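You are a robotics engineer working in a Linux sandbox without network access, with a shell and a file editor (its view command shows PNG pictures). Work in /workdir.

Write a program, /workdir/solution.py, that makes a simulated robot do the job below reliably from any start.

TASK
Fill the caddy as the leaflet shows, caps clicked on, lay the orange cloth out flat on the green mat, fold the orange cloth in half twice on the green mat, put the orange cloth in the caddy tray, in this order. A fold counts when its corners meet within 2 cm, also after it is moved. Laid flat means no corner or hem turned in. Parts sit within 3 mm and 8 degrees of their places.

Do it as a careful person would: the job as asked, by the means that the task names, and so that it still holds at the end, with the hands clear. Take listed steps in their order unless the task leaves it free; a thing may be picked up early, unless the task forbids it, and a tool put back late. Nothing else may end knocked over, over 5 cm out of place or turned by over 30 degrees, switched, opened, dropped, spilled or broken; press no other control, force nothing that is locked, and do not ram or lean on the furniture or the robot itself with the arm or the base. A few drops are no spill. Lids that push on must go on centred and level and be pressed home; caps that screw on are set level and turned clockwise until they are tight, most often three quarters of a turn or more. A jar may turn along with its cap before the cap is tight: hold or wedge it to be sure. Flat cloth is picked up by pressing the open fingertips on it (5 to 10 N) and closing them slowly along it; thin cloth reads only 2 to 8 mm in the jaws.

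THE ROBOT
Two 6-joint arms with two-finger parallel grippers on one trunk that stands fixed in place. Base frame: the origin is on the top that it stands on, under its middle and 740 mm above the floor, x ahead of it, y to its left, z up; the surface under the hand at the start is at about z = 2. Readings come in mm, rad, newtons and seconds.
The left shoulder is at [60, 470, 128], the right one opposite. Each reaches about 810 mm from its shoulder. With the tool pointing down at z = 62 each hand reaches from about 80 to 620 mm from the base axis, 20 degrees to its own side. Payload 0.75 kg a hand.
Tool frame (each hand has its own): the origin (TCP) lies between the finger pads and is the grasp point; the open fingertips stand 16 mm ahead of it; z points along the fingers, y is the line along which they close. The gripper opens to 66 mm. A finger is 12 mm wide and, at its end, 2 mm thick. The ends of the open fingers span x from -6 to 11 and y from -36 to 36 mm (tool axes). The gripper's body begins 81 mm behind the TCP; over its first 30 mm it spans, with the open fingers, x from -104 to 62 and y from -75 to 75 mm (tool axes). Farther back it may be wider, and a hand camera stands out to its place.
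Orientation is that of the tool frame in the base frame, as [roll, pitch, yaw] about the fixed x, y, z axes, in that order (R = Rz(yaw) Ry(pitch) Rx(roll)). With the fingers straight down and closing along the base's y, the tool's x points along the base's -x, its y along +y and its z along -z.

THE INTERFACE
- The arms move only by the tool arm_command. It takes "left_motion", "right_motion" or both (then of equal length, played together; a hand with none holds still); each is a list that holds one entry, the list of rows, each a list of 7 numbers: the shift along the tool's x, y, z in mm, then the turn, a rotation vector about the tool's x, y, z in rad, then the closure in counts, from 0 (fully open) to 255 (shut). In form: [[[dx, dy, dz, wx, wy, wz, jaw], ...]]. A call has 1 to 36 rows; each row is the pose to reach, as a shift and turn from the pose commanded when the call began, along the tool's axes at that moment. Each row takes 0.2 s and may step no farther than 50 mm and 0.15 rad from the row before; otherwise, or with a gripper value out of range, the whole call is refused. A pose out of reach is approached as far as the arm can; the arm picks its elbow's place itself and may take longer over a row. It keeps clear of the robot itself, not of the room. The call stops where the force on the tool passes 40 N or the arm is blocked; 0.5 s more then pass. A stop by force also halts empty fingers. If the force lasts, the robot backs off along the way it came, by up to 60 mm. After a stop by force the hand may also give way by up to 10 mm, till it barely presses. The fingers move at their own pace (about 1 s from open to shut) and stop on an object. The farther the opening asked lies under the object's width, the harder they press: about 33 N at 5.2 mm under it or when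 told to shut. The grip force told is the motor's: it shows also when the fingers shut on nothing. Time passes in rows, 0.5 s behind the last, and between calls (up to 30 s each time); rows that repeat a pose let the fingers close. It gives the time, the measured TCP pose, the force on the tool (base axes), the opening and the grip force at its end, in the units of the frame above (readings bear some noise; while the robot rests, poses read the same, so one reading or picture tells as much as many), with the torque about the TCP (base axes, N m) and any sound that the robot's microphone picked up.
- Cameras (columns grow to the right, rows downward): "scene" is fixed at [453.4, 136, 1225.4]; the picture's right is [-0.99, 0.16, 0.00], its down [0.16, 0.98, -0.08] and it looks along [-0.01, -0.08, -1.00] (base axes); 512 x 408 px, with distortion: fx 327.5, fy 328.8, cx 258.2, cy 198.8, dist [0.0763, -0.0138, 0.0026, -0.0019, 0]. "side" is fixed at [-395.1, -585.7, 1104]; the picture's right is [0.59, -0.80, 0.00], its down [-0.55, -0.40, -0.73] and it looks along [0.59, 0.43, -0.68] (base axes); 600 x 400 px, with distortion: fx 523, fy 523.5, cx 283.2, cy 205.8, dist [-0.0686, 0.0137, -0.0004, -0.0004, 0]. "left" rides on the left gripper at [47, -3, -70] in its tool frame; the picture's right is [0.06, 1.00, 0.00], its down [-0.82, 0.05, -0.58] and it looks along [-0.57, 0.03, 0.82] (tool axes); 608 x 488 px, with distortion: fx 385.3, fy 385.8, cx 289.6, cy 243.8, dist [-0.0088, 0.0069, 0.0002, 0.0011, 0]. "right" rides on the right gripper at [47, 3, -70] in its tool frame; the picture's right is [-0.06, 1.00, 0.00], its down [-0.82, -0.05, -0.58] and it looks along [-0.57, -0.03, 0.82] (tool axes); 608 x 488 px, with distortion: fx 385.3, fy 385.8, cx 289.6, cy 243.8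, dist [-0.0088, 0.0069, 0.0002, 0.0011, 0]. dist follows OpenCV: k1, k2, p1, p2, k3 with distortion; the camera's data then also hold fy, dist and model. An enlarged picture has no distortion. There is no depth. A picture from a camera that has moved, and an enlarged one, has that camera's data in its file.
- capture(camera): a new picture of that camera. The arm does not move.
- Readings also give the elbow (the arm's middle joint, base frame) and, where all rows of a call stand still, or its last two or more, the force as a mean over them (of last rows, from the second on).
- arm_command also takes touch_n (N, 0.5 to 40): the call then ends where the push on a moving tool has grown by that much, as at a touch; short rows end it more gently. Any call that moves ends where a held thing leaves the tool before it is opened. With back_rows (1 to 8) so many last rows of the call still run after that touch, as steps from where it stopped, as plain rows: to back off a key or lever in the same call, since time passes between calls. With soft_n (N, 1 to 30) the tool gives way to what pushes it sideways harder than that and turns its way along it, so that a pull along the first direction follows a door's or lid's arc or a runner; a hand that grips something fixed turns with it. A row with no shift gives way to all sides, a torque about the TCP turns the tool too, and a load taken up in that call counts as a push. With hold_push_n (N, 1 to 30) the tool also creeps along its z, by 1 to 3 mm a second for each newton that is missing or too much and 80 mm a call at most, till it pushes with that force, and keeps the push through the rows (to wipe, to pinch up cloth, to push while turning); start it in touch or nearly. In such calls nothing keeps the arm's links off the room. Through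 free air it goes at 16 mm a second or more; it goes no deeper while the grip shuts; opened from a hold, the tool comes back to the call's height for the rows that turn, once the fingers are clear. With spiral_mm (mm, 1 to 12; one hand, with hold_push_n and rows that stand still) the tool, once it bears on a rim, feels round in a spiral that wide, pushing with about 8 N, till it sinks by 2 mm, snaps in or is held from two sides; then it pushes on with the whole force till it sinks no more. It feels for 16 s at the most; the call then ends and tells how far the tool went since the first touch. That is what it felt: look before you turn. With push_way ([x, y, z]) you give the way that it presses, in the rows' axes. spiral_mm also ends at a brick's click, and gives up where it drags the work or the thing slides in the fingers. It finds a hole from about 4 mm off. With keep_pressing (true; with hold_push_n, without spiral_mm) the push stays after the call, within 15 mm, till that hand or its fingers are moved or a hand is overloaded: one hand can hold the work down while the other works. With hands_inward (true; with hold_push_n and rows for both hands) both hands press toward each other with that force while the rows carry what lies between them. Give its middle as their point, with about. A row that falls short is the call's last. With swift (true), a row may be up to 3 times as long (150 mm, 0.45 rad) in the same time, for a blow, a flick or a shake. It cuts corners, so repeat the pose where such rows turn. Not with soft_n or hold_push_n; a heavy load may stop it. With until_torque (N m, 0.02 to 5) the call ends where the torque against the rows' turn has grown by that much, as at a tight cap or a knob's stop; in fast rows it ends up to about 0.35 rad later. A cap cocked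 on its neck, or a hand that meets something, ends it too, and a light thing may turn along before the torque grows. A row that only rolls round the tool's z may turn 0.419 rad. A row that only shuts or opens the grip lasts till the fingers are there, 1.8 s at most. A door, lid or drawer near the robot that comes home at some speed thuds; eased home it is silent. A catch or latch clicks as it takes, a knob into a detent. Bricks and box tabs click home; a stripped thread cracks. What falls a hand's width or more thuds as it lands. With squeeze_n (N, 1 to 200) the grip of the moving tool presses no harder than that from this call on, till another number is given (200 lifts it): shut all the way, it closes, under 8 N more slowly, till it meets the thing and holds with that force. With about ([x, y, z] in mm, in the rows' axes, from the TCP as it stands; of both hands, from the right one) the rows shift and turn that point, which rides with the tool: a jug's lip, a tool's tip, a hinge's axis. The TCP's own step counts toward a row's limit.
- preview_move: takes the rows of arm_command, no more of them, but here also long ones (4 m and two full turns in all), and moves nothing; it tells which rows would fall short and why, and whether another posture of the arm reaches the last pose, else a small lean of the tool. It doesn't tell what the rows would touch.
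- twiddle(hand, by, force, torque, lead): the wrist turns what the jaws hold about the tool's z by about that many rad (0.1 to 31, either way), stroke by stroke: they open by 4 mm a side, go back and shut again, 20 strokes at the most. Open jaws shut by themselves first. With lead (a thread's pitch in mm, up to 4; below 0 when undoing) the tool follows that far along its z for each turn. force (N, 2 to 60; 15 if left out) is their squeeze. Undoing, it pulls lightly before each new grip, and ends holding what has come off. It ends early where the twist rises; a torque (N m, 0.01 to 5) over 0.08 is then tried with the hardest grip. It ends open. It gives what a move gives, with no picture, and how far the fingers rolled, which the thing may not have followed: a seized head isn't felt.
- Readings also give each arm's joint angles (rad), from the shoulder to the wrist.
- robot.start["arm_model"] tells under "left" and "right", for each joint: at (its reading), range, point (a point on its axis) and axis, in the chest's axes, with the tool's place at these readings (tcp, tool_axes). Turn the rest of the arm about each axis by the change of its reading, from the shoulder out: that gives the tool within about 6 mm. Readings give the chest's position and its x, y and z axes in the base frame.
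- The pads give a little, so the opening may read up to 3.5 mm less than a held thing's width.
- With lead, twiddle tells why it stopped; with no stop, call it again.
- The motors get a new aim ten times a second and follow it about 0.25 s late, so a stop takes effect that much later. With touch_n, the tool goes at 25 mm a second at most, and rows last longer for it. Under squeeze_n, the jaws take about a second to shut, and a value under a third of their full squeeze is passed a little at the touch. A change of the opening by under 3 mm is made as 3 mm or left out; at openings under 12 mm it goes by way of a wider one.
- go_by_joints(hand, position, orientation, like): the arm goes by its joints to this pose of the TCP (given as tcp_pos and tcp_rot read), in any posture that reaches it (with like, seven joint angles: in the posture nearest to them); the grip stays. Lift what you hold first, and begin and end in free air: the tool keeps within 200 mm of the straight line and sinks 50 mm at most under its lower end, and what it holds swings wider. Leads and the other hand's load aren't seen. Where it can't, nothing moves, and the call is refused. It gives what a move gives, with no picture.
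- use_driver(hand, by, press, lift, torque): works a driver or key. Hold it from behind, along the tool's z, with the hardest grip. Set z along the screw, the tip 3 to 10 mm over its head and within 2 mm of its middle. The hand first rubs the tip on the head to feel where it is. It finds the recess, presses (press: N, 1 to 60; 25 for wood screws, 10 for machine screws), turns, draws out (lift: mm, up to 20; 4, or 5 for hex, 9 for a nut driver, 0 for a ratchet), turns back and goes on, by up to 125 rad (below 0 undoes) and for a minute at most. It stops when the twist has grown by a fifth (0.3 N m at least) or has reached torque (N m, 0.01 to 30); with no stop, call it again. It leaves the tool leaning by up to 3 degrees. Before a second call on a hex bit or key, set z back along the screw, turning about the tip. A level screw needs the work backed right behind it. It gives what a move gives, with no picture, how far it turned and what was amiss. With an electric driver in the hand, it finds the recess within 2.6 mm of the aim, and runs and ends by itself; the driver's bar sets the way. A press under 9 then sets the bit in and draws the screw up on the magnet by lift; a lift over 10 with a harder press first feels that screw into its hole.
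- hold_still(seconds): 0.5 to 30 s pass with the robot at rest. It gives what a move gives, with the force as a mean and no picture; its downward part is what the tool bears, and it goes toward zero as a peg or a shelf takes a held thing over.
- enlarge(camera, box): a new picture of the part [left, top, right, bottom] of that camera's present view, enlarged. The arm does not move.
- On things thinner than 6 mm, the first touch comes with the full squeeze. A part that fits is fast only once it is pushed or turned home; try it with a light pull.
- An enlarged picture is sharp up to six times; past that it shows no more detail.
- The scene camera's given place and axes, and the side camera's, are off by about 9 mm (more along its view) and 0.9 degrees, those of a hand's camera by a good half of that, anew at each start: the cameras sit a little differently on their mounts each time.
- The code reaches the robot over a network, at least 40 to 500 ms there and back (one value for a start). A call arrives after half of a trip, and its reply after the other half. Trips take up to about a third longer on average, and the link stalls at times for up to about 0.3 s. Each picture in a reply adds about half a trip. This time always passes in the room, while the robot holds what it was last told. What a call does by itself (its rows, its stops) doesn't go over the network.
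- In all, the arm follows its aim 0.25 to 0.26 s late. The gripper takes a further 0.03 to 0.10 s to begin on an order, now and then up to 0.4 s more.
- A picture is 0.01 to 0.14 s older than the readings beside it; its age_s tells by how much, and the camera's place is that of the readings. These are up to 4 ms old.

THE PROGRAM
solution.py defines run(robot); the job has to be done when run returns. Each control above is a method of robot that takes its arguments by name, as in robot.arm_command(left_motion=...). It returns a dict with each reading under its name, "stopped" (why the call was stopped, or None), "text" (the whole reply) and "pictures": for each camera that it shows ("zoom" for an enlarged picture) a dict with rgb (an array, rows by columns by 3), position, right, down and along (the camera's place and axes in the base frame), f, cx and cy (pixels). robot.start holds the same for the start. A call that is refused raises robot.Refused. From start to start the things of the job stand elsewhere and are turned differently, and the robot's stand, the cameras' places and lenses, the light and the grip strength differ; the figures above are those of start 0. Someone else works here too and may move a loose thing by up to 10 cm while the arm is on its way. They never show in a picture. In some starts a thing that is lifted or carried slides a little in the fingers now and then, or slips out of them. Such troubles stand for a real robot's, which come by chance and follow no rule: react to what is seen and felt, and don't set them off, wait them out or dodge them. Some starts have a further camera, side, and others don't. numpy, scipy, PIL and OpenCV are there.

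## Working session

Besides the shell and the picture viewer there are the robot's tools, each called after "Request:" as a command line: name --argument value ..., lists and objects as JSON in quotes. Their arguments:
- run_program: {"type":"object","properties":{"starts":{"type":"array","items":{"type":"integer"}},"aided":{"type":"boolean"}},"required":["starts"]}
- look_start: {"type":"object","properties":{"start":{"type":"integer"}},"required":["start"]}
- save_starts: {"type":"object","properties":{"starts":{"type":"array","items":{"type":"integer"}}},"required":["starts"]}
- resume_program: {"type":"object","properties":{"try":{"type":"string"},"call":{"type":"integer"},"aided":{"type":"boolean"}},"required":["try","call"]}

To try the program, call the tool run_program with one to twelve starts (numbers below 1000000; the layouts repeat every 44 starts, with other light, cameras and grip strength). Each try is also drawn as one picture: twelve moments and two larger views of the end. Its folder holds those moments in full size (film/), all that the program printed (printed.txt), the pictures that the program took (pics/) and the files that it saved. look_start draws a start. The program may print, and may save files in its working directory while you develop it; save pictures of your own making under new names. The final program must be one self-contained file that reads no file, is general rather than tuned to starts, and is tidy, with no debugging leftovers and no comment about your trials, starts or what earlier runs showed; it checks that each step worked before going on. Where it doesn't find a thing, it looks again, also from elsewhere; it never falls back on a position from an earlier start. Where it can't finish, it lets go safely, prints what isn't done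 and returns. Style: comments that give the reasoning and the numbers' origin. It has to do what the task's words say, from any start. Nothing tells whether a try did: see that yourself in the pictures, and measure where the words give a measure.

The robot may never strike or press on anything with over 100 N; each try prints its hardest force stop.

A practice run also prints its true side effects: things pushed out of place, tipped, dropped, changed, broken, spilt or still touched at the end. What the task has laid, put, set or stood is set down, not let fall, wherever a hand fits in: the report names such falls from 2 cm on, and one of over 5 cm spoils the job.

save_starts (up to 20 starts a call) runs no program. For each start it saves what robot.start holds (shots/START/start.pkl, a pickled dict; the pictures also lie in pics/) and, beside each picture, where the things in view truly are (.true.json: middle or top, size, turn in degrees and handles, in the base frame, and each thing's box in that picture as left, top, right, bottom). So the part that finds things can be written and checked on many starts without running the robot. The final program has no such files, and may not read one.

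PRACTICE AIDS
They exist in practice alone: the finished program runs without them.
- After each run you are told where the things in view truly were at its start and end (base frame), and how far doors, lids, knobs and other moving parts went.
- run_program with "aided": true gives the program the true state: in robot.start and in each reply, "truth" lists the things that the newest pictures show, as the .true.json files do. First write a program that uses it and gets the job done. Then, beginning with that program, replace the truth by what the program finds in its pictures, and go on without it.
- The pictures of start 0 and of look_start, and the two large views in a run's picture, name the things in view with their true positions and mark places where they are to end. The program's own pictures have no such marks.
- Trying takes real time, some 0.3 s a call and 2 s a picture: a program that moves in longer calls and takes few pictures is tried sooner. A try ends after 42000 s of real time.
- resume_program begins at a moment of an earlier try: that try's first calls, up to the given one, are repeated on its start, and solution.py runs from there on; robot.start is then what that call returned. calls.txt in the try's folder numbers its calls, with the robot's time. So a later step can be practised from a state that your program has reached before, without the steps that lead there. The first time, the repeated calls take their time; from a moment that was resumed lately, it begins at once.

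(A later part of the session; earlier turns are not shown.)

```bash
cd /workdir; sed -n 1,380p src/f_cloth.py
```

```text
# ---------------------------------------------------------------------------
# The cloth's outline on the table.
# ---------------------------------------------------------------------------

CLOTH_SIDE, CLOTH_TOP = 276.0, 3.0


def largest(mask):
    count, labels, stats, _ = cv2.connectedComponentsWithStats(mask.astype(np.uint8))
    return labels == 1 + np.argmax(stats[1:, cv2.CC_STAT_AREA]) if count > 1 else mask


def cloth_and_table(camera):
    """Where a picture shows the cloth, and where it shows the bare mat, table or caddy."""
    rgb = camera.rgb
    smooth = cv2.GaussianBlur(rgb.astype(np.float32), (0, 0), 0.7)
    cloth = grown(orange(rgb), 1) & (smooth[..., 0] > 1.12 * smooth[..., 1])
    cloth = binary_fill_holes(cv2.morphologyEx(cloth.astype(np.uint8), cv2.MORPH_OPEN, np.ones((2, 2))))
    # The glossy fingers mirror the table's blue.
    return cloth, grown(green(rgb) | blue(rgb), 2) & ~cloth & ~grown(robot_mask(rgb) | camera.fingers, 3)


class Vertex:
    """A point where the outline turns outward.

    A free corner of the cloth is sharp and square, with straight hems; where a fold or a crumple
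    makes the vertex, it seldom is all three.  `belief` tells from 0 to 1 how much it looks free.
    """

    def __init__(self, rim, place):
        nearest = np.argmin(length(rim - place))
        bend, middles, self.hems = min((self.sides(rim, nearest + k) for k in range(-8, 9, 2)), key=lambda s: s[0])
        steps = np.linalg.lstsq(self.hems.T * [1, -1], middles[1] - middles[0], rcond=None)[0]
        blunt = length(rim - middles[0] - steps[0] * self.hems[0]).min()
        skew = np.arcsin(np.clip(self.hems[0] @ self.hems[1], -1, 1))
        self.flaw = length([bend / 3, skew / 0.17, blunt / 3.5])
        self.place, self.belief = place, 1 / (1 + (self.flaw / 1.5) ** 4)
        self.outward = unit(place - rim[(nearest + np.arange(-40, 41)) % len(rim)].mean(0))

    def along_hem(self, side):
        """The way out along one hem: the one turned counter-clockwise from `outward` for side 1, the other for -1."""
        angle = max(side * wrap(bearing(-hem) - bearing(self.outward)) for hem in self.hems)
        return turn(Z * side * np.clip(angle, 0.5, 1.05)) @ self.outward

    @staticmethod
    def sides(rim, index):
        """Lines along the rim from 5 to 32 mm on either side, and how far the rim strays from them."""
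        points = rim[(index + np.outer([1, -1], np.arange(5, 32))) % len(rim)]
        middles, ways = points.mean(1), unit(points[:, 14:].mean(1) - points[:, :13].mean(1))
        return np.abs(np.cross(points - middles[:, None], ways[:, None])[..., 2]).max(1).sum(), middles, ways


class Outline:
    """The cloth's footprint, from pictures taken from several sides, in cells of 1 mm."""

    def __init__(self, cameras, around, half=330, z=CLOTH_TOP):
        self.cameras, self.origin = cameras, at_height(np.round(around) - half, z)
        size = (2 * half + 1,) * 2
        points = self.origin + np.stack([*np.indices(size), np.zeros(size)], -1)
        covered, bare = np.zeros((2, *size), bool)
        for camera in cameras:
            pixels = camera.project(points)
            for cells, mask in zip((covered, bare), cloth_and_table(camera)):
                cells |= sample(np.pad(mask, 1).astype(np.float32), pixels + 1) > 0.5
        # What stands high seems to lie farther off, so only what no picture shows bare is counted.
        self.mask = largest(covered & ~bare & (points[..., 0] < 620))
        self.area = self.mask.sum()
        self.found = self.area > 400
        if self.found:
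            self.middle = points[self.mask].mean(0)
            self.inside = distance_transform_edt(self.mask) - distance_transform_edt(~self.mask)
            contour = max(cv2.findContours(self.mask.astype(np.uint8), cv2.RETR_EXTERNAL, cv2.CHAIN_APPROX_NONE)[0], key=len)
            # So much of the rim has no bare table beside it: a finger or the picture's border cuts it.
            self.cut = self.world(contour[~grown(bare, 4)[contour[:, 0, 1], contour[:, 0, 0]]])
            rim = gaussian_filter1d(self.world(contour), 1.0, axis=0, mode="wrap")
            run = np.r_[0, np.cumsum(length(np.diff(rim, axis=0)))]
            self.rim = np.stack([np.interp(np.arange(run[-1]), run, rim[:, k]) for k in range(3)], -1)
            self.hull = self.world(cv2.approxPolyDP(cv2.convexHull(contour), 5.0, True))

    def world(self, contour):
        return self.origin + np.c_[contour[:, 0, ::-1], np.zeros(len(contour))]

    def vertices(self):
        return [Vertex(self.rim, place) for place in self.hull]

    def depth(self, points):
        """How far these points lie inside the footprint."""
        return sample(self.inside, (np.asarray(points) - self.origin)[..., 1::-1])

    def box(self, along):
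        """The smallest rectangle around the footprint: its axes, the first one nearest to `along`, and its size."""
        angle = np.radians(cv2.minAreaRect(self.rim[:, :2].astype(np.float32))[2])
        axes = turn(Z * (bearing(along) + wrap(4 * (angle - bearing(along))) / 4))
        return axes, np.ptp(self.rim @ axes[:, :2], axis=0)

    def corners(self, along):
        """The outermost points, seen along that way: far left, far right, near right, near left."""
        axes = self.box(along)[0]
        return np.array([self.farthest(axes @ way) for way in ([1, 1, 0], [1, -1, 0], [-1, -1, 0], [-1, 1, 0])])

    def farthest(self, way):
        return self.rim[np.argmax(self.rim @ way)]

    def edge(self, point, inward, within=30):
        """Where a line that comes in this way meets the cloth, near this point."""
        line = point + np.arange(-within, within, 0.5)[:, None] * inward
        inside = self.depth(line) > 0 if self.found else [True]
        if inside[0] or not np.any(inside):
            raise Setback("the cloth is not where it was")
        return line[np.argmax(inside)]

    def pinch_near(self, vertex, along, width, inset):
        """The spot nearest to a vertex where both fingertips, `width` apart, stand so far inside."""
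        offsets = np.stack([*np.indices((61, 61)) * 2.0 - 60, np.zeros((61, 61))], -1).reshape(-1, 3)
        feet = np.array([a * width / 2 * along + b * 5 * np.cross(Z, along) for a in (-1, 1) for b in (-1, 1)])
        shortfall = np.maximum(0, inset - self.depth(vertex + offsets[:, None] + feet)).mean(1)
        return vertex + offsets[np.argmin(length(offsets) + 8 * shortfall)]


# ---------------------------------------------------------------------------
# Hands on the cloth.  A spot is where a hand's fingertips are, with the tool's axes.
# ---------------------------------------------------------------------------

PINCH_WIDTH = 36.0
DRAG_LAG = 6.0  # how far a pressed hand trails its command
HELD = 0.7  # the jaws read 2 mm or more on cloth, and 0 on nothing
HAND = np.vstack([HAND_BODY, finger_points(PINCH_WIDTH)])
# The tray's three walls, the block with the wells, and the parts that stand in them, as boxes in the caddy's axes.
FILLED_CADDY = [((-131, -100, 0), (-127, 100, 24)), ((-131, -100, 0), (65, -96, 24)), ((-131, 96, 0), (65, 100, 24)),
                ((65, -100, 0), (131, 100, 24)), ((86, -82, 0), (106, 0, 84)), ((76, -6, 0), (116, 34, 51)), ((80, 52, 0), (112, 84, 99))]


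def tip_of(arm):
    return arm.pose[0] + arm.pose[1] @ TIP


def holds(arm):
    return arm.jaw == SHUT and arm.width > HELD


def yaw_along(way, near):
    """Of the two yaws at which the fingers close along this way, the one nearer to `near`."""
    return near + wrap(2 * (bearing(way) + np.pi / 2 - near)) / 2


def needed(pose):
    if not pose:
        raise Setback("a hand has no room there")
    return pose


def drawn_back(spot, distance):
    return tip_pose(spot[0] - distance * spot[1][:, 2], spot[1])


def apart(*poses):
    """Whether the two hands have room beside each other in these poses."""
    left, right = (place + HAND @ axes.T for place, axes in poses)
    return length(poses[0][0] - poses[1][0]) > 330 or cKDTree(left).query(right)[0].min() > 18


class ClothHands:
    def __init__(self, rig):
        self.rig, self.mat = rig, rig.mat
        # The cloth is laid out as near to the robot's middle line as the mat allows.
        self.spot = self.mat.world([-20, min(-55 - self.mat.place[1], 58), CLOTH_TOP])
        self.along, self.left_way = self.mat.axes[:, 0], self.mat.axes[:, 1]
        self.tried = []  # where the cloth was held in vain since it was last laid
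        self.busy = False  # whether the hands may still be at the cloth

    def note(self, *a):
        pass

    def gap(self, pose):
        """The room between a hand and the furniture, the caddy, and the parts that stand in its wells."""
        points = pose[0] + HAND @ pose[1].T
        own = self.rig.caddy.own(points)
        return min(room_gap(self.mat, points), *(box_gap(own, *box).min() for box in FILLED_CADDY))

    def hand_at(self, arm, tip, yaw, grounded=False, planning=False):
        """The pose with the fingertips at `tip`, leaning as little as reach and room ask; None if there is none.

        On the table the hand leans only about the line of its fingertips, so that both touch.
        Plans leave some reach in hand for what a closer look may change.
        """
        own = arm.heading(tip)
        for elbow, lean in itertools.product((0.72, 0.55)[:2 - planning], np.arange(0, 0.61 if grounded else 1.01, 0.05)):
            axes = tool_axes(yaw, lean * np.sign(np.cos(yaw - own))) if grounded else tool_axes(own, lean, own - yaw)
            if arm.reaches(tip_pose(tip, axes), elbow) and self.gap(tip_pose(tip, axes)) > (8 if elbow > 0.7 else 3):
                return tip_pose(tip, axes)
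        return None

    def eased(self, arm, tip, axes):
        """The pose with the fingertips at `tip`, leant away from the shoulder where the reach asks for it."""
        poses = [tip_pose(tip, turn(np.cross(level(arm.heading(tip)), Z) * lean) @ axes) for lean in np.arange(0, 0.71, 0.05)]
        return next((pose for pose in poses if arm.reaches(pose, 0.7)), poses[-1])

    def facing(self, arm, tip, axes):
        """A pose 100 mm from the spot, with that in the camera's view."""
        poses = [drawn_back((tip, turn(np.cross(level(arm.heading(tip)), Z) * lean) @ axes), 100) for lean in np.arange(0, 0.71, 0.05)]
        return next((pose for pose in poses if arm.reaches(pose, 0.7)), poses[-1])

    def look(self, around, distance=470, whole=True):
        """The cloth's outline, seen from above by the hands that are free.

        They turn and look again while fingers hide a part of it, or of its part around that place.
        """
        rig, cameras = self.rig, []
        arms = [arm for arm in rig.arms if not holds(arm)]
        for spin in (0, 0.7, -0.7):
            views = {}
            for arm in arms:
                poses = (rig.view_of(arm, around, 0, lean, spin, distance, 0.15) for lean in np.arange(0.0, 0.9, 0.1))
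                views[arm] = next((pose for pose in poses if arm.reaches(pose, 0.6)), rig.home(arm))
            rig.swing(views, jaws={arm: 0 for arm in arms})
            cameras += [rig.look(arm) for arm in arms]
            outline = Outline(cameras, around)
            if not outline.found or (whole | (length(outline.cut - around) < 90)).sum() < 8:
                break
        return outline

    def find(self, around):
        """Looks for the cloth there, and then all over the table."""
        for place in [around] + [self.mat.world([x, y, 0]) for x, y in ((0, -330), (0, 0), (-120, -200), (-50, 250))]:
            outline = self.look(place)
            if outline.found and length(outline.middle - place) > 120:
                outline = self.look(outline.middle)
            if outline.area > 6000:
                return outline
        raise Trouble("the cloth was not found")

    def hover(self, poses):
        """Brings these hands to their poses, and any other empty one out of their way."""
        rig = self.rig
        if len(poses) == 1:
            rig.swing({arm: poses.get(arm) or rig.home(arm) for arm in rig.arms if not holds(arm)})
            return
        # The hands turn while they are well apart, and then come in straight.
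        wide = {}
        for arm, (place, axes) in poses.items():
            options = [(place + share * unit(rig.home(arm)[0] - place), axes) for share in (90, 60, 30)]
            wide[arm] = next((pose for pose in options if arm.reaches(pose) and self.gap(pose) > 7), poses[arm])
        rig.swing({arm: rig.home(arm) for arm in rig.arms})
        rig.swing(wide)
        rig.move({arm: [pose] for arm, pose in poses.items()})

    def pressing(self, arms, force):
        """Options for a call that presses straight down.  Two hands can only press along their fingers."""
        return dict(hold_push_n=force, **({"push_way": (arms[0].aim[1].T @ -Z).tolist()} if len(arms) == 1 else {}))

    def touch(self, spots, width, force):
        """Sets the fingertips on the cloth, so far apart."""
        rig, arms = self.rig, list(spots)
        rig.move({arm: [tip_pose(tip + 30 * Z, axes)] for arm, (tip, axes) in spots.items()},
                 jaws={arm: jaw_for(width) for arm in arms})
        rig.settle(arms, 1.5, 2)
        rig.move({arm: [tip_pose(tip + 4 * Z, axes)] for arm, (tip, axes) in spots.items()}, speed=60, free=False)
        rig.stay({arm: arm.jaw for arm in arms}, rows=3, **self.pressing(arms, force))

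    def slide(self, orders, force, lag=DRAG_LAG):
        """Each hand shifts along the table in step with its slowly working fingers; orders are (shift, jaw)."""
        rows = {}
        for arm, (shift, jaw) in orders.items():
            before, arm.jaw = jaw_for(arm.width), jaw
            shares = (jaw_steps(arm, 6) - before) / (jaw - before) if abs(jaw - before) > 20 else np.linspace(0, 1, 7)[1:]
            ahead = lag * shift / max(length(shift), 1)
            rows[arm] = [tuple((place + ahead + share * shift, axes) for place, axes in (arm.reading, arm.aim)) for share in shares]
        self.rig.send(rows, gradually=True, **(self.pressing(list(orders), force) if force else {}))
        for arm in orders:
            arm.goal, arm.target = arm.q, None

    def pinch(self, spots, width):
        """Gathers a ridge between the pressed fingertips; returns the hands that missed."""
        self.touch(spots, width, 7)
        self.slide({arm: (0 * Z, SHUT) for arm in spots}, 7)
        self.note("pinch")
        return [arm for arm in spots if arm.width < HELD]

    def wipings(self, arm, start, shift):
        """The tool's axes with which a wipe has room; first those with the fingertips one behind the other."""
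        ahead = yaw_along(shift, arm.heading(start))
        for spin in sorted(np.arange(-2.8, 2.81, 0.4), key=abs):
            poses = [self.hand_at(arm, start + step, ahead + spin, True) for step in (0 * Z, shift, 70 * Z)]
            if all(poses):
                axes = max((pose[1] for pose in poses[:2]), key=lambda axes: axes[2, 2])
                if all(self.gap(tip_pose(start + share * shift, axes)) > 3 for share in (0, 0.5, 1)):
                    yield axes

    def lift(self, arms, height):
        for arm in arms:
            arm.target = None
        self.rig.move({arm: [self.eased(arm, tip_of(arm) + height * Z, arm.pose[1])] for arm in arms}, speed=120, free=False)
        for arm in arms:
            self.rig.fix_aim(arm)

    def let_go(self):
        """Leaves what the hands still hold of the cloth on the mat, and takes them away."""
        rig = self.rig
        last = next((arm for arm in rig.arms if holds(arm) and np.any(np.abs(self.mat.own(tip_of(arm))) > [*MAT_HALF, 40])), None)
        others = [arm for arm in rig.arms if arm is not last]
        rig.stay({arm: jaw_for(max(arm.width, 50)) for arm in others}, rows=2)
        rig.go_home(others)
        if last:
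            # It comes down aslant, toward the hand's own side, so that the cloth doesn't pile up.
            rig.rise([last])
            rig.fix_aim(last)
            side = np.sign(last.shoulder[1]) * Y
            for place in (at_height(290 * X - 60 * side, 290), at_height(self.spot - 20 * X + 140 * side, 16)):
                rig.swing({last: self.eased(last, place, tool_axes(last.heading(place)))})
            self.tried.append(place)
            rig.stay({last: jaw_for(50)}, rows=2)
            rig.go_home([last])
        self.busy = False


# ---------------------------------------------------------------------------
# Laying the cloth out flat.
#
# A cloth that hangs from one corner has the opposite one lowest, and one that hangs from both has
# the other two lowest.  So the right hand trails the heap out by a corner, the left takes the far
# one, and they lay the cloth down as a triangle.  The right hand changes over to its apex, and
# they lay it again from these two neighbours.  The last wrinkles are wiped out.
# ---------------------------------------------------------------------------

# The trail runs near the robot, where the right hand gets high enough and the left one reaches its far end.
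TRAIL_START, TRAIL_END = np.array([230.0, 20.0, CLOTH_TOP]), np.array([230.0, -415.0, CLOTH_TOP])

NARROWEST = 185.0  # between upright hands, each 150 mm wide
CLEAN = 1.9  # a corner that lies flat has less flaw than this
FLATTEN_ROUNDS, RUBS = 40, 6


class Pinch:
    """One fingertip stays at `anchor`, and the other comes to it from `anchor + PINCH_WIDTH * out`."""

    def __init__(self, hands, arm, anchor, out, yaw, vertex):
        self.hands, self.arm, self.anchor, self.out, self.yaw, self.vertex = hands, arm, anchor, out, yaw, vertex
        self.beyond, self.planned_only = vertex.place - anchor, True

    def moved(self, anchor, angle=0.0):
        other = copy.copy(self)
        other.anchor, other.yaw = anchor, self.yaw + angle
        other.out, other.beyond = turn(Z * angle) @ self.out, turn(Z * angle) @ self.beyond
        return other

    def open_pose(self, height=0.0, grounded=True):
        tip = self.anchor + self.out * PINCH_WIDTH / 2 + Z * height
        return self.hands.hand_at(self.arm, tip, self.yaw, grounded, self.planned_only)

    def pose(self, height=0.0, grounded=False):
        return self.hands.hand_at(self.arm, self.anchor + Z * height, self.yaw, grounded, self.planned_only)


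def trail_turn(vertex):
    """The turn that has a vertex lead the trail, as far as the wrist allows."""
    return np.clip(wrap(bearing(-Y) - bearing(vertex.outward)), -1.6, 1.6)


class Flattening(ClothHands):
    def plan_pinch(self, arm, outline, vertex, out, angle=0.0):
        """A pinch that closes along `out`, which is along a hem: the cloth buckles most readily that way.

        Of the two yaws that do so, the hand takes the one that suits a later turn by `angle`.
        """
        own = arm.heading(vertex.place) - angle / 2
        for twist in (0, 0.2, -0.2, 0.4, -0.4):
            along = turn(Z * twist) @ out
            anchor = outline.pinch_near(vertex.place, along, PINCH_WIDTH, 7) - along * PINCH_WIDTH / 2
            pinch = Pinch(self, arm, anchor, along, yaw_along(along, own), vertex)
            if pinch.open_pose(0) and pinch.open_pose(110, False) and pinch.pose(0, True) and pinch.pose(40):
                return pinch
        return None

    def take(self, outline, pinches):
        """Each hand pinches up its vertex, after a look from close by; one that misses tries farther in."""
        rig, cameras = self.rig, outline.cameras
        self.tried += [p.vertex.place for p in pinches]
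        self.hover({p.arm: p.open_pose(110, False) for p in pinches})
```

```bash
cd /workdir; sed -n 381,730p src/f_cloth.py
```

```text
        for inset in (7, 11, 16):
            spots = {}
            for p in pinches:
                close = Outline(cameras + [rig.picture(p.arm)], p.vertex.place, 110)
                near = close.rim[length(close.rim - p.vertex.place) < 48] if close.found else []
                if not len(near):
                    raise Setback("the cloth is not where it was")
                vertex = near[np.argmax(near @ p.vertex.outward)]
                middle = close.pinch_near(vertex, p.out, PINCH_WIDTH, inset)
                p.anchor = middle - p.out * PINCH_WIDTH / 2
                p.beyond, p.planned_only = vertex - p.anchor, False
                spots[p.arm] = (middle, needed(p.open_pose())[1])
            self.touch(spots, PINCH_WIDTH, 6)
            self.slide({p.arm: (-PINCH_WIDTH / 2 * p.out, SHUT) for p in pinches}, 6)
            self.note("shut")
            pinches, cameras = [p for p in pinches if not holds(p.arm)], []
            if not pinches:
                return
            self.lift([p.arm for p in pinches], 35)
            rig.move({p.arm: [needed(p.open_pose(110, False))] for p in pinches}, jaws={p.arm: 0 for p in pinches})
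        raise Setback("the pinch missed the cloth")

    def check_hold(self, pinches):
        if not all(holds(p.arm) for p in pinches):
            raise Setback("the cloth slipped out")

    def release(self, pinches, height=5):
        """Lets go just above the table: a tip that is turned under would be pressed into a lasting crease.

        The inner finger stays, and the outer one brushes the ridge outward.
        """
        self.rig.move({p.arm: [needed(p.pose(height))] for p in pinches}, speed=50, free=False)
        self.slide({p.arm: (22 * p.out, jaw_for(44)) for p in pinches}, 0, 2)
        self.note("open")
        self.lift([p.arm for p in pinches], 120)

    def trail_path(self, pinch, angle, scale=1.0):
        """Up to where the cloth hangs free, and down to the right at a flat angle; `scale` is for a cloth that hangs short."""
        way = scale * (TRAIL_END - TRAIL_START)
        stages = [(pinch.anchor, 40, 0), (0.6 * pinch.anchor + 0.4 * TRAIL_START, 230, 0.3), (TRAIL_START - 60 * Y, 372 * scale, 1),
                  (TRAIL_START, 372 * scale, 1), (TRAIL_START + 0.3 * way, 300 * scale, 1), (TRAIL_START + 0.88 * way, 30, 1), (TRAIL_START + way, 24, 1)]
        path = [needed(pinch.moved(place, angle * share).pose(height)) for place, height, share in stages]
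        return needed(pinch.arm.follows(path) and path), pinch.moved(TRAIL_START + way, angle)

    def take_first(self, outline):
        """The right hand pinches up the vertex that is most like a free corner, and sticks out the most."""
        # On a tight heap few vertices look like corners, so there it counts more which is handy.
        looks, handy = (1, 1) if outline.area < 0.235 * CLOTH_SIDE ** 2 else (1.5, 0.2)

        def worth(vertex):
            offset = vertex.place - outline.middle
            return (looks * vertex.belief + (length(offset) - handy * offset[1]) / 200
                    - sum(length(vertex.place - place) < 25 for place in self.tried))

        for vertex, side in itertools.product(sorted(outline.vertices(), key=worth, reverse=True), (1, -1)):
            try:
                pinch = needed(self.plan_pinch(self.rig.right, outline, vertex, vertex.along_hem(side), trail_turn(vertex)))
                self.trail_path(pinch, trail_turn(vertex))
            except Setback:
                continue
            self.note("trail", outline, [vertex])
            self.take(outline, [pinch])
            return pinch
        self.fetch(outline)
        raise Setback("the cloth lay out of the right hand's reach")

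    def fetch(self, outline):
        """Takes hold of the cloth anywhere, so that let_go() brings it to the mat."""
        for place in sorted(outline.rim[::25], key=lambda place: length(place - self.spot)):
            tip = outline.pinch_near(place, Y, 44, 12) + 14 * Z
            for arm in self.rig.arms:
                pose = self.hand_at(arm, tip, yaw_along(Y, arm.heading(tip)), True)
                if pose and outline.depth([tip])[0] > 10:
                    self.hover({arm: self.eased(arm, tip + 110 * Z, pose[1])})
                    self.pinch({arm: (tip, pose[1])}, 44)
                    self.lift([arm], 90)
                    return
        raise Trouble("the cloth lies out of reach")

    def look_closely(self, place):
        outline = self.look(place, 340, False)
        if not outline.found:
            raise Setback("the cloth is not where it was")
        return outline

    def take_opposite(self, outline):
        """The right hand trails the cloth out and keeps hold; the left one pinches up the corner that came last."""
        rig = self.rig
        held = self.take_first(outline)
        angle, scale = trail_turn(held.vertex), 1.0
        for _ in range(3):
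            path, held = self.trail_path(held, angle, scale)
            rig.move({held.arm: path[:4]}, speed=170, turning=0.9, rest=2, free=False)
            rig.move({held.arm: path[4:]}, speed=170, free=False)
            self.check_hold([held])
            outline = self.look_closely(held.anchor + 330 * scale * Y)
            vertex = Vertex(outline.rim, outline.farthest(Y))
            pinch = next(filter(None, (self.plan_pinch(rig.left, outline, vertex, vertex.along_hem(side), np.pi / 4) for side in (-1, 1))), None)
            self.note("far %.1f/%.0f%s" % (vertex.flaw, length(vertex.place - held.anchor), "-" if not pinch else "S" if pinch.out[0] < 0 else "T"), outline, [vertex])
            if pinch:
                self.take(outline, [pinch])
                return pinch, held
            # A cloth that hung short has ended beyond the left hand's reach, so it is trailed again, less far.
            angle, scale = 0, np.clip((length(vertex.place - held.anchor) + 10) / 372, 0.65, scale - 0.05)
            rig.swing({rig.left: rig.home(rig.left)})
        raise Setback("the far corner is out of reach")

    def room_for(self, poses):
        """A pose in which the left hand, with the corner that it holds, is out of the way of the right one in these."""
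        left = self.rig.left
        away = np.cross(Z, unit(at_height(tip_of(left) - poses[0][0], 0)))
        options = (tip_pose(tip_of(left) + rise * Z, turn(away * lean) @ left.pose[1])
                   for rise in (0, 20, 40, 60) for lean in (0, 0.25, 0.4, 0.55))
        return next((option for option in options if left.reaches(option) and self.gap(option) > 3
                     and all(apart(option, pose) for pose in poses)), None)

    def swing_top_layer(self, apex, pivot):
        """No picture tells which of two corners lies on top.  But a wipe takes only the top layer
        along, so the right hand swings that out beyond the other.  False if it has no room to."""
        arm = self.rig.right
        start, shift = apex + 55 * self.along + 3 * Z, 50 * np.cross(Z, unit(at_height(pivot - apex, 0)))
        for axes in itertools.islice(self.wipings(arm, start, shift), 9):
            room = self.room_for([tip_pose(start + step, axes) for step in (0 * Z, shift, 80 * Z)])
            if room:
                self.rig.move({self.rig.left: [room]}, free=False)
                self.hover({arm: self.eased(arm, start + 80 * Z, axes)})
                self.touch({arm: (start, axes)}, 14, 4)
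                self.slide({arm: (shift, arm.jaw)}, 4)
                self.lift([arm], 110)
                return True
        return False

    def take_apex(self, held, other):
        """The right hand lets its end of the triangle go, and pinches up the top layer's corner at the apex."""
        arm = self.rig.right
        self.release([other], 10)
        outline = self.look_closely((held.anchor + other.anchor) / 2 - 195 * self.along)
        apex = outline.farthest(-self.along)
        self.note("wipe", outline, [Vertex(outline.rim, apex)])
        if self.swing_top_layer(apex, held.anchor):
            outline = self.look_closely(apex + 20 * self.left_way)
        vertex = max(outline.vertices(), key=lambda v: v.place @ (0.35 * self.left_way - self.along) - 4 * min(v.flaw, 5))
        self.note("apex %.1f" % vertex.flaw, outline, [vertex])
        angle = wrap(bearing(self.left_way) - bearing(held.anchor - vertex.place))
        pinch = needed(self.plan_pinch(arm, outline, vertex, vertex.along_hem(-1), angle))
        self.rig.move({held.arm: [needed(self.room_for([pinch.pose(0, True), pinch.open_pose(110, False)]))]}, free=False)
        self.take(outline, [pinch])
        return held, pinch

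    def lay_paths(self, pinches, lead, span, scale=1.0):
        """Both hands' paths up to where the cloth hangs, out to `span`, and down to where it lies.

        The hands go the way `lead`, and the cloth follows them; `scale` is for a shorter one.
        """
        line, middle = pinches[0].anchor - pinches[1].anchor, (pinches[0].anchor + pinches[1].anchor) / 2
        angle = wrap(bearing(self.left_way) - bearing(line))
        left, right = (turn(Z * angle) @ p.beyond for p in pinches)
        # The hands use all the room between the easel and the robot.  The left one keeps to its
        # place beside the caddy, however far the right one goes out.
        start = self.spot - 200 * lead + (CLOTH_SIDE / 2 - left @ self.left_way) * self.left_way
        gathered = max(0, (left + right) @ lead / 2)
        end, scale = start + (scale * 372 - gathered) * lead, min(scale, 1 - gathered / CLOTH_SIDE)

        def held(left, share, distance):
            places = left, left - distance * turn(Z * angle * share) @ unit(line)
            return [p.moved(place, angle * share) for p, place in zip(pinches, places)]

        stages, first = [], max(NARROWEST, length(line))
        for share in np.linspace(0, 1, 5):
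            place = middle + (start - first / 2 * self.left_way - middle) * share + first / 2 * turn(Z * angle * share) @ unit(line)
            stages.append((held(place, share, first), min(305, 45 + 400 * share)))
        # The hem touches down with the hands at about 250 mm.  A flat descent there keeps it from turning under.
        stages += [(held(place, 1, span), height) for place, height in
                   ((start, 305), (start + 30 * scale * lead, 268 * scale), (start + 140 * scale * lead, 195 * scale), (end - 45 * lead, 30), (end, 24))]
        poses = [[needed(p.pose(height)) for p in pair] for pair, height in stages]
        paths = dict(zip(self.rig.arms, map(list, zip(*poses))))
        if pinches[0].planned_only:
            needed(all(apart(*pair) for pair in poses) and all(arm.follows(path) for arm, path in paths.items()))
        return paths, stages[-1][0]

    def lay(self, pinches, lead, scale=1.0):
        """Hangs the cloth taut between the hands and lays it down.  Returns the pinches, still held just above the table."""
        rig = self.rig
        asked = max(NARROWEST, length(pinches[0].anchor - pinches[1].anchor))
        paths = self.lay_paths(pinches, lead, asked, scale)[0]
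        rig.move({arm: path[:5] for arm, path in paths.items()}, speed=160, turning=0.8, rest=1, free=False)
        # The right hand steps outward until the hands no longer get apart: then the cloth is taut.
        span = first = length(tip_of(rig.left) - tip_of(rig.right))
        while asked < 322:
            asked += 15
            rig.move({rig.right: [self.lay_paths(pinches, lead, asked, scale)[0][rig.right][5]]}, free=False)
            before, span = span, length(tip_of(rig.left) - tip_of(rig.right))
            if span - before < 8:
                break
        self.note("taut %.0f from %.0f asked %.0f F%.0f" % (span, first, asked, rig.right.force[1] - rig.left.force[1]))
        self.check_hold(pinches)
        paths, ends = self.lay_paths(pinches, lead, span + 2, scale)
        rig.move({arm: path[6:] for arm, path in paths.items()}, speed=140, free=False)
        self.note("laid")
        self.check_hold(pinches)
        self.tried = []
        return ends

    def open_up(self, outline):
        """Lays the cloth out, however it lies."""
        held = self.lay(self.take_opposite(outline), self.along, 0.75)
        # Hands that got less far apart hold no opposite corners, and what they have laid has no apex.
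        if length(held[0].anchor - held[1].anchor) > CLOTH_SIDE + 14:
            held = self.lay(self.take_apex(*held), -self.along)
        self.release(held)

    def lay_again(self, outline):
        """Lays an open cloth anew from two clean neighbouring corners; False if the hands find no such pair."""
        offers = []
        for pair in itertools.permutations(outline.vertices(), 2):
            line = pair[0].place - pair[1].place
            angle, aside = wrap(bearing(self.left_way) - bearing(line)), np.cross(Z, unit(line))
            aside *= np.sign((pair[0].place - outline.middle) @ aside)
            # No cloth lies beyond the line between neighbours.
            if (225 < length(line) < 290 and abs(angle) < 2.0 and max(v.flaw for v in pair) < 2.3 and sum(v.flaw for v in pair) < 3.3
                    and ((outline.rim - pair[0].place) @ aside).max() < 20
                    and not any(length(v.place - place) < 25 for v in pair for place in self.tried)):
                cost = pair[0].flaw + pair[1].flaw + abs(angle) / 2 + (CLOTH_SIDE - length(line)) / 20
                # A pinch along the hem between the hands tends to roll the side hem under, so it is the second choice.
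                for hems in itertools.product((1, -1), repeat=2):
                    offers.append((cost + hems.count(-1), pair, np.sign(np.cross(line, aside)[2]) * np.array([1, -1]) * hems, angle, aside))
        for _, pair, sides, angle, aside in sorted(offers, key=lambda offer: offer[0]):
            pinches = [self.plan_pinch(arm, outline, vertex, vertex.along_hem(side), angle)
                       for arm, vertex, side in zip(self.rig.arms, pair, sides)]
            # The same face stays up.
            lead = self.along * np.sign(turn(Z * angle) @ aside @ self.along)
            try:
                needed(all(pinches) and all(apart(*poses) for poses in itertools.product(
                    *((p.open_pose(), p.pose(0, True), p.open_pose(110, False)) for p in pinches))))
                self.lay_paths(pinches, lead, length(pinches[0].anchor - pinches[1].anchor))
            except Setback:
                continue
            self.note("pair 0", outline, pair)
            self.take(outline, pinches)
            self.release(self.lay(pinches, lead))
            return True
        return False

    def stroke(self, outline, sign, least):
        """Presses on both far corners (sign 1) or both near ones, and draws them to their places, or beyond.

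        That straightens their hem and the sides, and unrolls what is turned under at the other end.
        """
        rig, out = self.rig, sign * self.along
        corners = outline.corners(X)[[0, 1] if sign > 0 else [3, 2]]
        shifts = self.spot + CLOTH_SIDE / 2 * out + (CLOTH_SIDE / 2 + 4) * np.outer([1, -1], self.left_way) - corners
        shifts += out * max(0, least - (shifts @ out).mean())
        # Cloth can only be drawn: what the hands have in common sideways must not outweigh the pull.
        common, pull = shifts.mean(0) @ self.left_way, (shifts @ out).mean()
        shifts -= (common - np.clip(common, -pull / 2, pull / 2)) * self.left_way
        spots = {}
        for arm, corner, shift in zip(rig.arms, corners, shifts):
            options = []
            for spin in np.arange(-2.8, 2.81, 0.4):
                yaw = arm.heading(corner) + spin
                tip = outline.pinch_near(corner, level(yaw + np.pi / 2), 14, 8)
                poses = [self.hand_at(arm, tip + step, yaw, True) for step in (0 * Z, 1.2 * shift, 70 * Z)]
                if all(poses) and self.gap(tip_pose(tip, poses[1][1])) > 5:
                    options.append((max(pose[1][2, 2] for pose in poses) + 0.02 * abs(spin), tip, poses[1][1]))
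            spots[arm] = min(needed(options), key=lambda option: option[0])[1:]
        self.hover({arm: self.eased(arm, tip + 80 * Z, axes) for arm, (tip, axes) in spots.items()})
        self.touch(spots, 14, 4)
        self.slide({arm: (shift, arm.jaw) for arm, shift in zip(rig.arms, shifts)}, 4)
        self.note("stroked %s" % shifts[:, :2].round().tolist())
        self.lift(rig.arms, 110)

    def rub_out(self, outline, index, reach):
        """One hand pins the cloth down, and the other rubs outward over a corner whose very tip is turned in.

        Such a tip is jammed in its crease, and stays so when the cloth is only hung up or drawn along.
        """
        arm, other = self.rig.arms[::1 if index in (0, 3) else -1]
        out = outline.box(X)[0] @ unit([(1, 1, 0), (1, -1, 0), (-1, -1, 0), (-1, 1, 0)][index])
        ahead = outline.rim @ out
        start = outline.rim[ahead > ahead.max() - 8].mean(0) - 15 * out
        pin = start - 220 * out
        spots = needed(next(({arm: (start, first), other: (pin, second)}
                             for first, second in itertools.product(self.wipings(arm, start, reach * out), self.wipings(other, pin, out))
                             if apart(tip_pose(start, first), tip_pose(pin, second))), None))
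        self.hover({hand: self.eased(hand, tip + 80 * Z, axes) for hand, (tip, axes) in spots.items()})
        self.touch({other: spots[other]}, 0, 8)
        self.rig.stay({other: SHUT}, rows=6, keep_pressing=True, hold_push_n=22, push_way=(other.sinking_way() @ other.aim[1]).tolist())
        self.touch({arm: spots[arm]}, 0, 5)
        self.note("rubbing %s" % tip_of(arm).round())
        self.slide({arm: (reach * out, SHUT)}, 5)
        self.note("rubbed %s" % tip_of(arm).round())
        for hand in spots:
            self.lift([hand], 110)

    def in_place(self, outline, shortest):
        """Whether the corners are in their places on the mat, with the whole cloth between them."""
        corners = outline.corners(X)
        off = np.abs(self.mat.own(corners) - self.mat.own(self.spot))[:, :2] - CLOTH_SIDE / 2
        return (outline.area > 0.96 * CLOTH_SIDE ** 2 and length(corners - np.roll(corners, 1, 0)).min() > shortest
                and np.abs(off).max() < 22 and np.all(np.abs(self.mat.own(corners)[:, :2]) < MAT_HALF))

    def flatten(self, around):
        """Returns the outline of the cloth, flat on the mat."""
        strokes = rubs = lays = sign = 0
        drawn = set()  # the blunt corners that the last stroke, at the other end, should have unrolled
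        for _ in range(FLATTEN_ROUNDS):
            try:
                if self.busy:
                    self.let_go()
                outline = self.find(around)
                around, share, corners = outline.middle, outline.area / CLOTH_SIDE ** 2, outline.corners(X)
                sides = length(corners - np.roll(corners, 1, 0))
                blunt = {k for k, corner in enumerate(corners) if Vertex(outline.rim, corner).flaw > CLEAN}
                self.note("square %.3f sides %s flaws %s off %s" % (share, sides.round(), np.round([Vertex(outline.rim, c).flaw for c in corners], 1), (around - self.spot)[:2].round()))
                # A low wrinkle that three strokes have left in a hem is put up with.
                if not blunt and self.in_place(outline, CLOTH_SIDE - (9 if strokes < 3 else 16)):
                    return outline
                if rubs >= RUBS and len(blunt) == 1 and self.in_place(outline, CLOTH_SIDE - 22):
                    print("The tip of one corner of the cloth stays turned in.")
                    return outline
                stuck, drawn, self.busy = drawn & blunt, set(), True
                if stuck and share > 0.94 and rubs < RUBS:
                    strokes, rubs = 0, rubs + 1
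                    self.note("rub %d" % min(stuck), outline)
                    self.rub_out(outline, min(stuck), 34 + 8 * ((rubs - 1) % 3))
                elif share > 0.82 and sides[1::2].mean() > 243 and length(around - self.spot) < 75 and strokes < 4:
                    # The ends take turns, and the first is the one that has farther to go.  A hem
                    # that is turned under at the other end takes twice its width to unroll.
                    sign = -sign if strokes else np.sign((self.spot - around) @ self.along)
                    strokes, drawn = strokes + 1, blunt & ({2, 3} if sign > 0 else {0, 1})
                    self.note("smooth", outline)
                    self.stroke(outline, sign, np.clip(2 * (CLOTH_SIDE - 4 - sides[::2].mean()), 36 if drawn else 8, 52))
                else:
                    strokes, lays, around = 0, lays + 1, self.spot
                    if lays > 2 or not self.lay_again(outline):
                        lays = 0
                        self.open_up(outline)
                self.busy = False
            except Setback as setback:
                self.note("setback %s" % setback)
                self.busy = True
        raise Trouble("the cloth could not be laid flat")
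```

```bash
cd /workdir; cat src/g_fold.py
```

```text
# ---------------------------------------------------------------------------
# Folding the cloth and putting it away.
#
# A cloth that hangs from the line of its fold has its halves level by their own weight, so the
# first fold is made by lifting it there and laying it down from its hems.  A pinch from above takes
# only the top layer of two; so for the second fold one hand raises the near end by the fold that
# it still holds, the other gets a finger under both corners, and they turn that end over like a page.
# ---------------------------------------------------------------------------

FLAT_LEAN = 1.0  # with the jaws wide open, the gripper's body then just clears the table


def upper_side(axes):
    """The way from the lower finger to the upper one."""
    return axes[:, 1] * np.sign(axes[2, 1])


def lower_finger_at(point, axes, width):
    return tip_pose(point + (width / 2 + 1) * upper_side(axes), axes)


def lower_finger_of(arm):
    return tip_of(arm) - (arm.width / 2 + 1) * upper_side(arm.pose[1])


class Folding(Flattening):
    def __init__(self, rig):
        super().__init__(rig)
        # Folded once, the cloth lies along the mat's x, where each arm reaches both its ends.
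        self.middle = self.mat.world([-22, min(-90 - self.mat.place[1], 10), CLOTH_TOP])

    def trim(self, arms, within=2.5):
        """Shifts the commands by what the tools lack of their targets; unlike settle() it learns nothing from that."""
        for _ in range(3):
            rows = {arm: [(arm.forward(arm.goal), arm.aim)] for arm in arms if length(arm.pose[0] - arm.target[0]) > within}
            if not rows:
                return
            for arm in rows:
                arm.aim = (arm.aim[0] + 0.8 * (arm.pose[0] - arm.target[0]), arm.aim[1])
            self.rig.send(rows)

    def shift_and_grip(self, orders):
        """Each hand works its fingers evenly while it goes to a pose; orders are (pose, jaw)."""
        rows = {}
        for arm, (pose, arm.jaw) in orders.items():
            plan = self.rig.rows_for(arm, [between(arm.target or arm.pose, pose, share) for share in np.linspace(0.2, 1, 6)])
            rows[arm], arm.target = [(arm.forward(q), arm.command_for(q)) for q in plan], pose
        self.rig.send(rows, gradually=True)

    def trailing(self, arm, tip, axes, tilt):
        """The pose with the fingers tilted toward the cloth that trails to the right, as far as they can be."""
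        for angle in np.arange(tilt, -0.01, -0.05):
            pose = tip_pose(tip, turn(-self.along * angle) @ axes)
            if arm.reaches(pose, 0.7):
                return pose
        return self.eased(arm, tip, turn(-self.along * tilt * (arm is self.rig.left)) @ axes)

    def fold_first(self, outline):
        """Returns the outline of the cloth folded once.  The left hand still holds the fold's near end."""
        rig, right = self.rig, self.rig.right
        far_left, far_right, near_right, near_left = outline.corners(X)
        near, far = (near_left + near_right) / 2, (far_left + far_right) / 2
        line = unit(far - near)
        spots = {}
        for arm, end, inward in zip(rig.arms, (near, far), (line, -line)):
            tip = outline.edge(end, inward) + 11 * inward
            spots[arm] = tip, needed(self.hand_at(arm, tip, bearing(-line), True))[1]
        self.hover({arm: self.facing(arm, *spot) for arm, spot in spots.items()})
        for arm, inward in zip(rig.arms, (line, -line)):
            # The close look tells how far the hem is; where its middle is, the corners told better.
            tip, axes = spots[arm]
            spots[arm] = Outline([rig.picture(arm)], tip, 120).edge(tip - 11 * inward, inward, 14) + 11 * inward, axes
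        missed = rig.arms
        for width in (33, 39, 45):
            missed = self.pinch({arm: spots[arm] for arm in missed}, width)
            if not missed:
                break
            self.lift(missed, 35)
        else:
            raise Setback("the pinch missed the cloth")
        self.lift(rig.arms, 45)
        middle, span = (spots[right][0] + spots[rig.left][0]) / 2, length(spots[right][0] - spots[rig.left][0])
        end, angle = self.middle + 55 * self.left_way, wrap(bearing(self.along) - bearing(line))

        def go(steps, **options):
            rig.move({arm: [self.trailing(arm, at_height(place, z) + side * span / 2 * turn(Z * angle * share) @ line,
                                          tool_axes(bearing(-line) + angle * share), tilt) for place, z, share, tilt in steps]
                      for arm, side in zip(rig.arms, (-1, 1))}, speed=105, free=False, **options)

        # The hems touch down with the hands at 125 mm.  They are brought in at a glancing angle and
        # then drawn along, so that no corner stays turned under.
        reach = (end[1] + 262)
        steps = [(end - back * self.left_way, z, 1, tilt) for back, z, tilt in
                 ((reach, 158, 0.4), (reach - 18, 133, 0.45), (reach - 62, 110, 0.5), (reach - 165, 30, 0.6), (0, 15, 0.6))]
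        go([(middle + 0.15 * (steps[0][0] - middle), 160, 0, 0), ((middle + steps[0][0]) / 2, 165, 0.5, 0.2), steps[0]], rest=3)
        self.note("hang")
        go(steps[1:])
        self.note("laid")
        place, axes = right.pose
        right.target = None
        self.shift_and_grip({right: ((place + 12 * self.left_way, axes), jaw_for(30))})
        self.lift([right], 110)
        views = (rig.view_of(right, self.middle, 0, lean, 0, 420, 0.15) for lean in np.arange(0, 0.9, 0.1))
        rig.swing({right: next(pose for pose in views if right.reaches(pose, 0.6))}, jaws={right: 0})
        return Outline([rig.look(right)], self.middle)

    def fold_second(self, outline):
        rig, left, right = self.rig, self.rig.left, self.rig.right
        _, far_corner, near_corner, _ = outline.corners(X)
        along = unit(far_corner - near_corner)
        inward = np.cross(Z, along)
        # The raised end comes forward by so much that it doesn't draw the rest along, and toward the
        # corners by so much that its hem stays all but taut.
        fold_start, fold_axes = at_height(tip_of(left) - 18 * inward + 22 * along, 70), left.pose[1]
        left.target = None
        rig.move({left: [tip_pose(fold_start, fold_axes)]}, speed=60, free=False)
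        self.trim([left], 5)
        outline = Outline([rig.picture(right)], self.middle)
        far_fold, far_corner, near_corner = (outline.farthest(way) for way in (along + inward, along - inward, -along - inward))
        self.shot("lifted %s" % np.round([far_fold[:2], far_corner[:2], near_corner[:2]]).tolist())
        # The right hand leans away from the left one throughout: a turn in the cloth's plane would warp it.
        upright = turn(along * 0.42) @ tool_axes(bearing(along), 0, -np.pi / 2)
        flat = turn(-inward * FLAT_LEAN) @ upright

        def finger(depth, aside, z):
            return lower_finger_at(at_height(near_corner + depth * along + aside * inward, z), flat, FULL_WIDTH)

        rig.swing({right: finger(-35, -50, 70)}, jaws={right: 0})
        rig.move({right: [finger(-25, 10, 25), finger(-8, 58, 10)]}, speed=110)
        self.trim([right])
        self.shot("before", right)
        # The finger goes in where the edge is high, and rises as it makes for the corners: low down,
        # its tip would ride over the lower layer.
        for path in ([finger(20, 58, 8)], [finger(20, 54, 15), finger(20, 30, 16)]):
            rig.move({right: path}, speed=50, free=False)
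            self.trim([right])
            self.shot("slid", right)
        corner_start = at_height(near_corner + 20 * along + 28 * inward, 21)
        self.shift_and_grip({right: (tip_pose(corner_start, flat), SHUT)})
        self.shot("clamped", right)
        if right.width < HELD:
            raise Setback("the fingers missed the corners")
        held = tip_of(right) - near_corner
        fold_end = at_height(far_fold - 13 * along - 17 * inward, 20)
        corner_end = at_height(far_corner - (held @ along - 4) * along + (held @ inward - 3) * inward, 15)
        paths = {left: [], right: []}
        for share in np.linspace(0, 1, 11)[1:]:
            rise, turned = np.sin(np.pi * share), min(1, 1.6 * share)
            paths[left].append(self.eased(left, fold_start + share * (fold_end - fold_start) + rise * (62 * Z + 12 * inward),
                                          fold_axes @ turn(-Z * np.pi * turned)))
            axes = turn(inward * FLAT_LEAN * min(1, 1.3 * share)) @ flat
            paths[right].append(self.eased(right, corner_start + share * (corner_end - corner_start) + rise * 82 * Z, axes))
        rig.move(paths, speed=90, turning=0.8, free=False)
        self.trim(rig.arms, 3)
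        self.shot("over %s" % np.round([fold_end[:2], corner_end[:2]]).tolist(), right, left)
        if min(left.width, right.width) < HELD:
            raise Setback("the cloth slipped out")
        # The left hand's lower finger stays between the layers while it opens.  The right hand's
        # near finger stays too, and then strokes the corners down, which stand up in front of it.
        fold_axes, stroking = left.target[1], turn(-inward * 0.2) @ right.target[1]
        self.shift_and_grip({left: (lower_finger_at(fold_end, fold_axes, 22), jaw_for(22)),
                             right: (lower_finger_at(corner_end, stroking, 36), jaw_for(36))})
        self.shot("open", right)
        rig.move({left: [lower_finger_at(fold_end + step, fold_axes, 22) for step in (24 * inward + 8 * Z, 40 * inward + 70 * Z)],
                  right: [lower_finger_at(corner_end + 22 * along - 14 * inward + z * Z, stroking, 36) for z in (0, 90)]},
                 speed=60, free=False)
        self.shot("off", right)
        for arm in rig.arms:
            rig.fix_aim(arm)

    def smooth_top(self, arm, corner, way):
        """One fingertip pins the folded cloth, and the other strokes its top layer out to the open corner."""
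        start = corner - 62 * way + 8 * Z
        axes = needed(self.hand_at(arm, start + 22 * way, yaw_along(way, arm.heading(start)), True))[1]
        self.hover({arm: self.eased(arm, start + 80 * Z, axes)})
        self.touch({arm: (start, axes)}, 14, 3)
        self.slide({arm: (23 * way, jaw_for(60))}, 3)
        self.shot("ironed", arm)
        self.lift([arm], 110)

    def check_folded(self, outline, size, slack, fill):
        """The outline has to be a full rectangle of this size; a layer that is off makes it larger, or ragged."""
        if not outline.found:
            raise Setback("the cloth is not where it was")
        measured = outline.box(X)[1]
        self.note("box %s fill %.3f hidden %d" % (measured.round(), outline.area / measured.prod(), len(outline.cut)), outline)
        if np.any(np.abs(measured - size) > slack) or outline.area < fill * measured.prod():
            raise Setback("the layers of the cloth do not lie on each other")

    def fold_twice(self, outline):
        """Returns the outline of the cloth, folded twice."""
        self.busy = True
        outline = self.fold_first(outline)
        # A fold stands up as a loop, and its outer side adds some 6 mm.
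        self.check_folded(outline, (CLOTH_SIDE + 5, CLOTH_SIDE / 2 + 7), 10, 0.92)
        self.fold_second(outline)
        outline = self.find(self.middle + CLOTH_SIDE / 4 * self.along)
        self.check_folded(outline, CLOTH_SIDE / 2, 16, 0.9)
        axes = outline.box(X)[0]
        self.smooth_top(self.rig.right, outline.corners(X)[1] + axes @ [0, 7, 0], unit(axes @ [1, -0.4, 0]))
        outline = self.find(outline.middle)
        self.check_folded(outline, CLOTH_SIDE / 2, 10, 0.93)
        return outline

    def carry(self, outline):
        """The left hand takes the second fold, which ties all layers together, and tows the cloth into the tray."""
        rig, arm, caddy = self.rig, self.rig.left, self.rig.caddy
        _, _, near_right, near_left = outline.corners(X)
        tail = outline.box(X)[0][:, 0]

        def hand(tail):
            """The fingers close across the fold, the outer one lower.  For the reach's sake they lean along it too."""
            return turn(Z * bearing(tail)) @ turn(-Y * 0.45) @ turn(-X * 0.35 * tail[0] ** 2) @ tool_axes(np.pi / 2)

        edge = outline.edge((near_right + near_left) / 2, tail)
        for depth in (26, 32, 38):
            self.hover({arm: drawn_back((edge, hand(tail)), 110)})
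            edge = Outline([rig.picture(arm)], edge, 120).edge(edge, tail, 20)
            # The outer finger slides on the mat, and pushes the edge up against the inner one, which stays.
            self.touch({arm: (edge + (depth - 8) / 2 * tail + 8 * Z, hand(tail))}, (depth + 8) / 0.9, 4)
            self.shot("down", arm)
            self.slide({arm: ((depth + 8) / 2 * tail, SHUT)}, 4, 11)
            if arm.width > HELD:
                break
            self.lift([arm], 35)
        else:
            raise Setback("the pinch missed the cloth")
        self.shot("pinched", arm)
        self.lift([arm], 10)
        way, tray = caddy.axes[:, 1], caddy.world(TRAY_MIDDLE)
        route = [tip_of(arm)] + [at_height(tray + ahead * way + aside * X, z) for ahead, aside, z in
                                 (((edge - tray) @ way + 25, -42, 18), (-190, -36, 20), (-125, -27, 46), (-70, -20, 46), (20, -10, 32), (58, -9, 14))]
        path = []
        for start, end in zip(route, route[1:]):
            count = 1 + int(length(end - start) / 25)
            for k in range(count):
                # The hand turns as the cloth does, which follows it like a trailer 150 mm long.
                tail = unit(at_height(150 * tail - (end - start) / count, 0))
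                path.append(tip_pose(start + (k + 1) / count * (end - start), hand(tail)))
        rig.move({arm: path}, speed=100, free=False)
        self.trim([arm], 4)
        self.shot("in", arm)
        rig.stay({arm: jaw_for(30)}, rows=3)
        rig.move({arm: [raised(path[-1], 40), raised(path[-1], 130)]}, speed=80, free=False)
        self.shot("off", arm)
        rig.fix_aim(arm)

    def check_in_tray(self):
        caddy = self.rig.caddy
        outline = self.look(caddy.world(TRAY_MIDDLE))
        self.check_folded(outline, CLOTH_SIDE / 2 + 4, 16, 0.91)
        out = np.abs(caddy.own(outline.rim) - TRAY_MIDDLE)[:, :2].max()
        self.note("out %.0f" % out)
        if out > TRAY_HALF + 5:
            raise Setback("the cloth lies over the tray's rim")
        return outline
```

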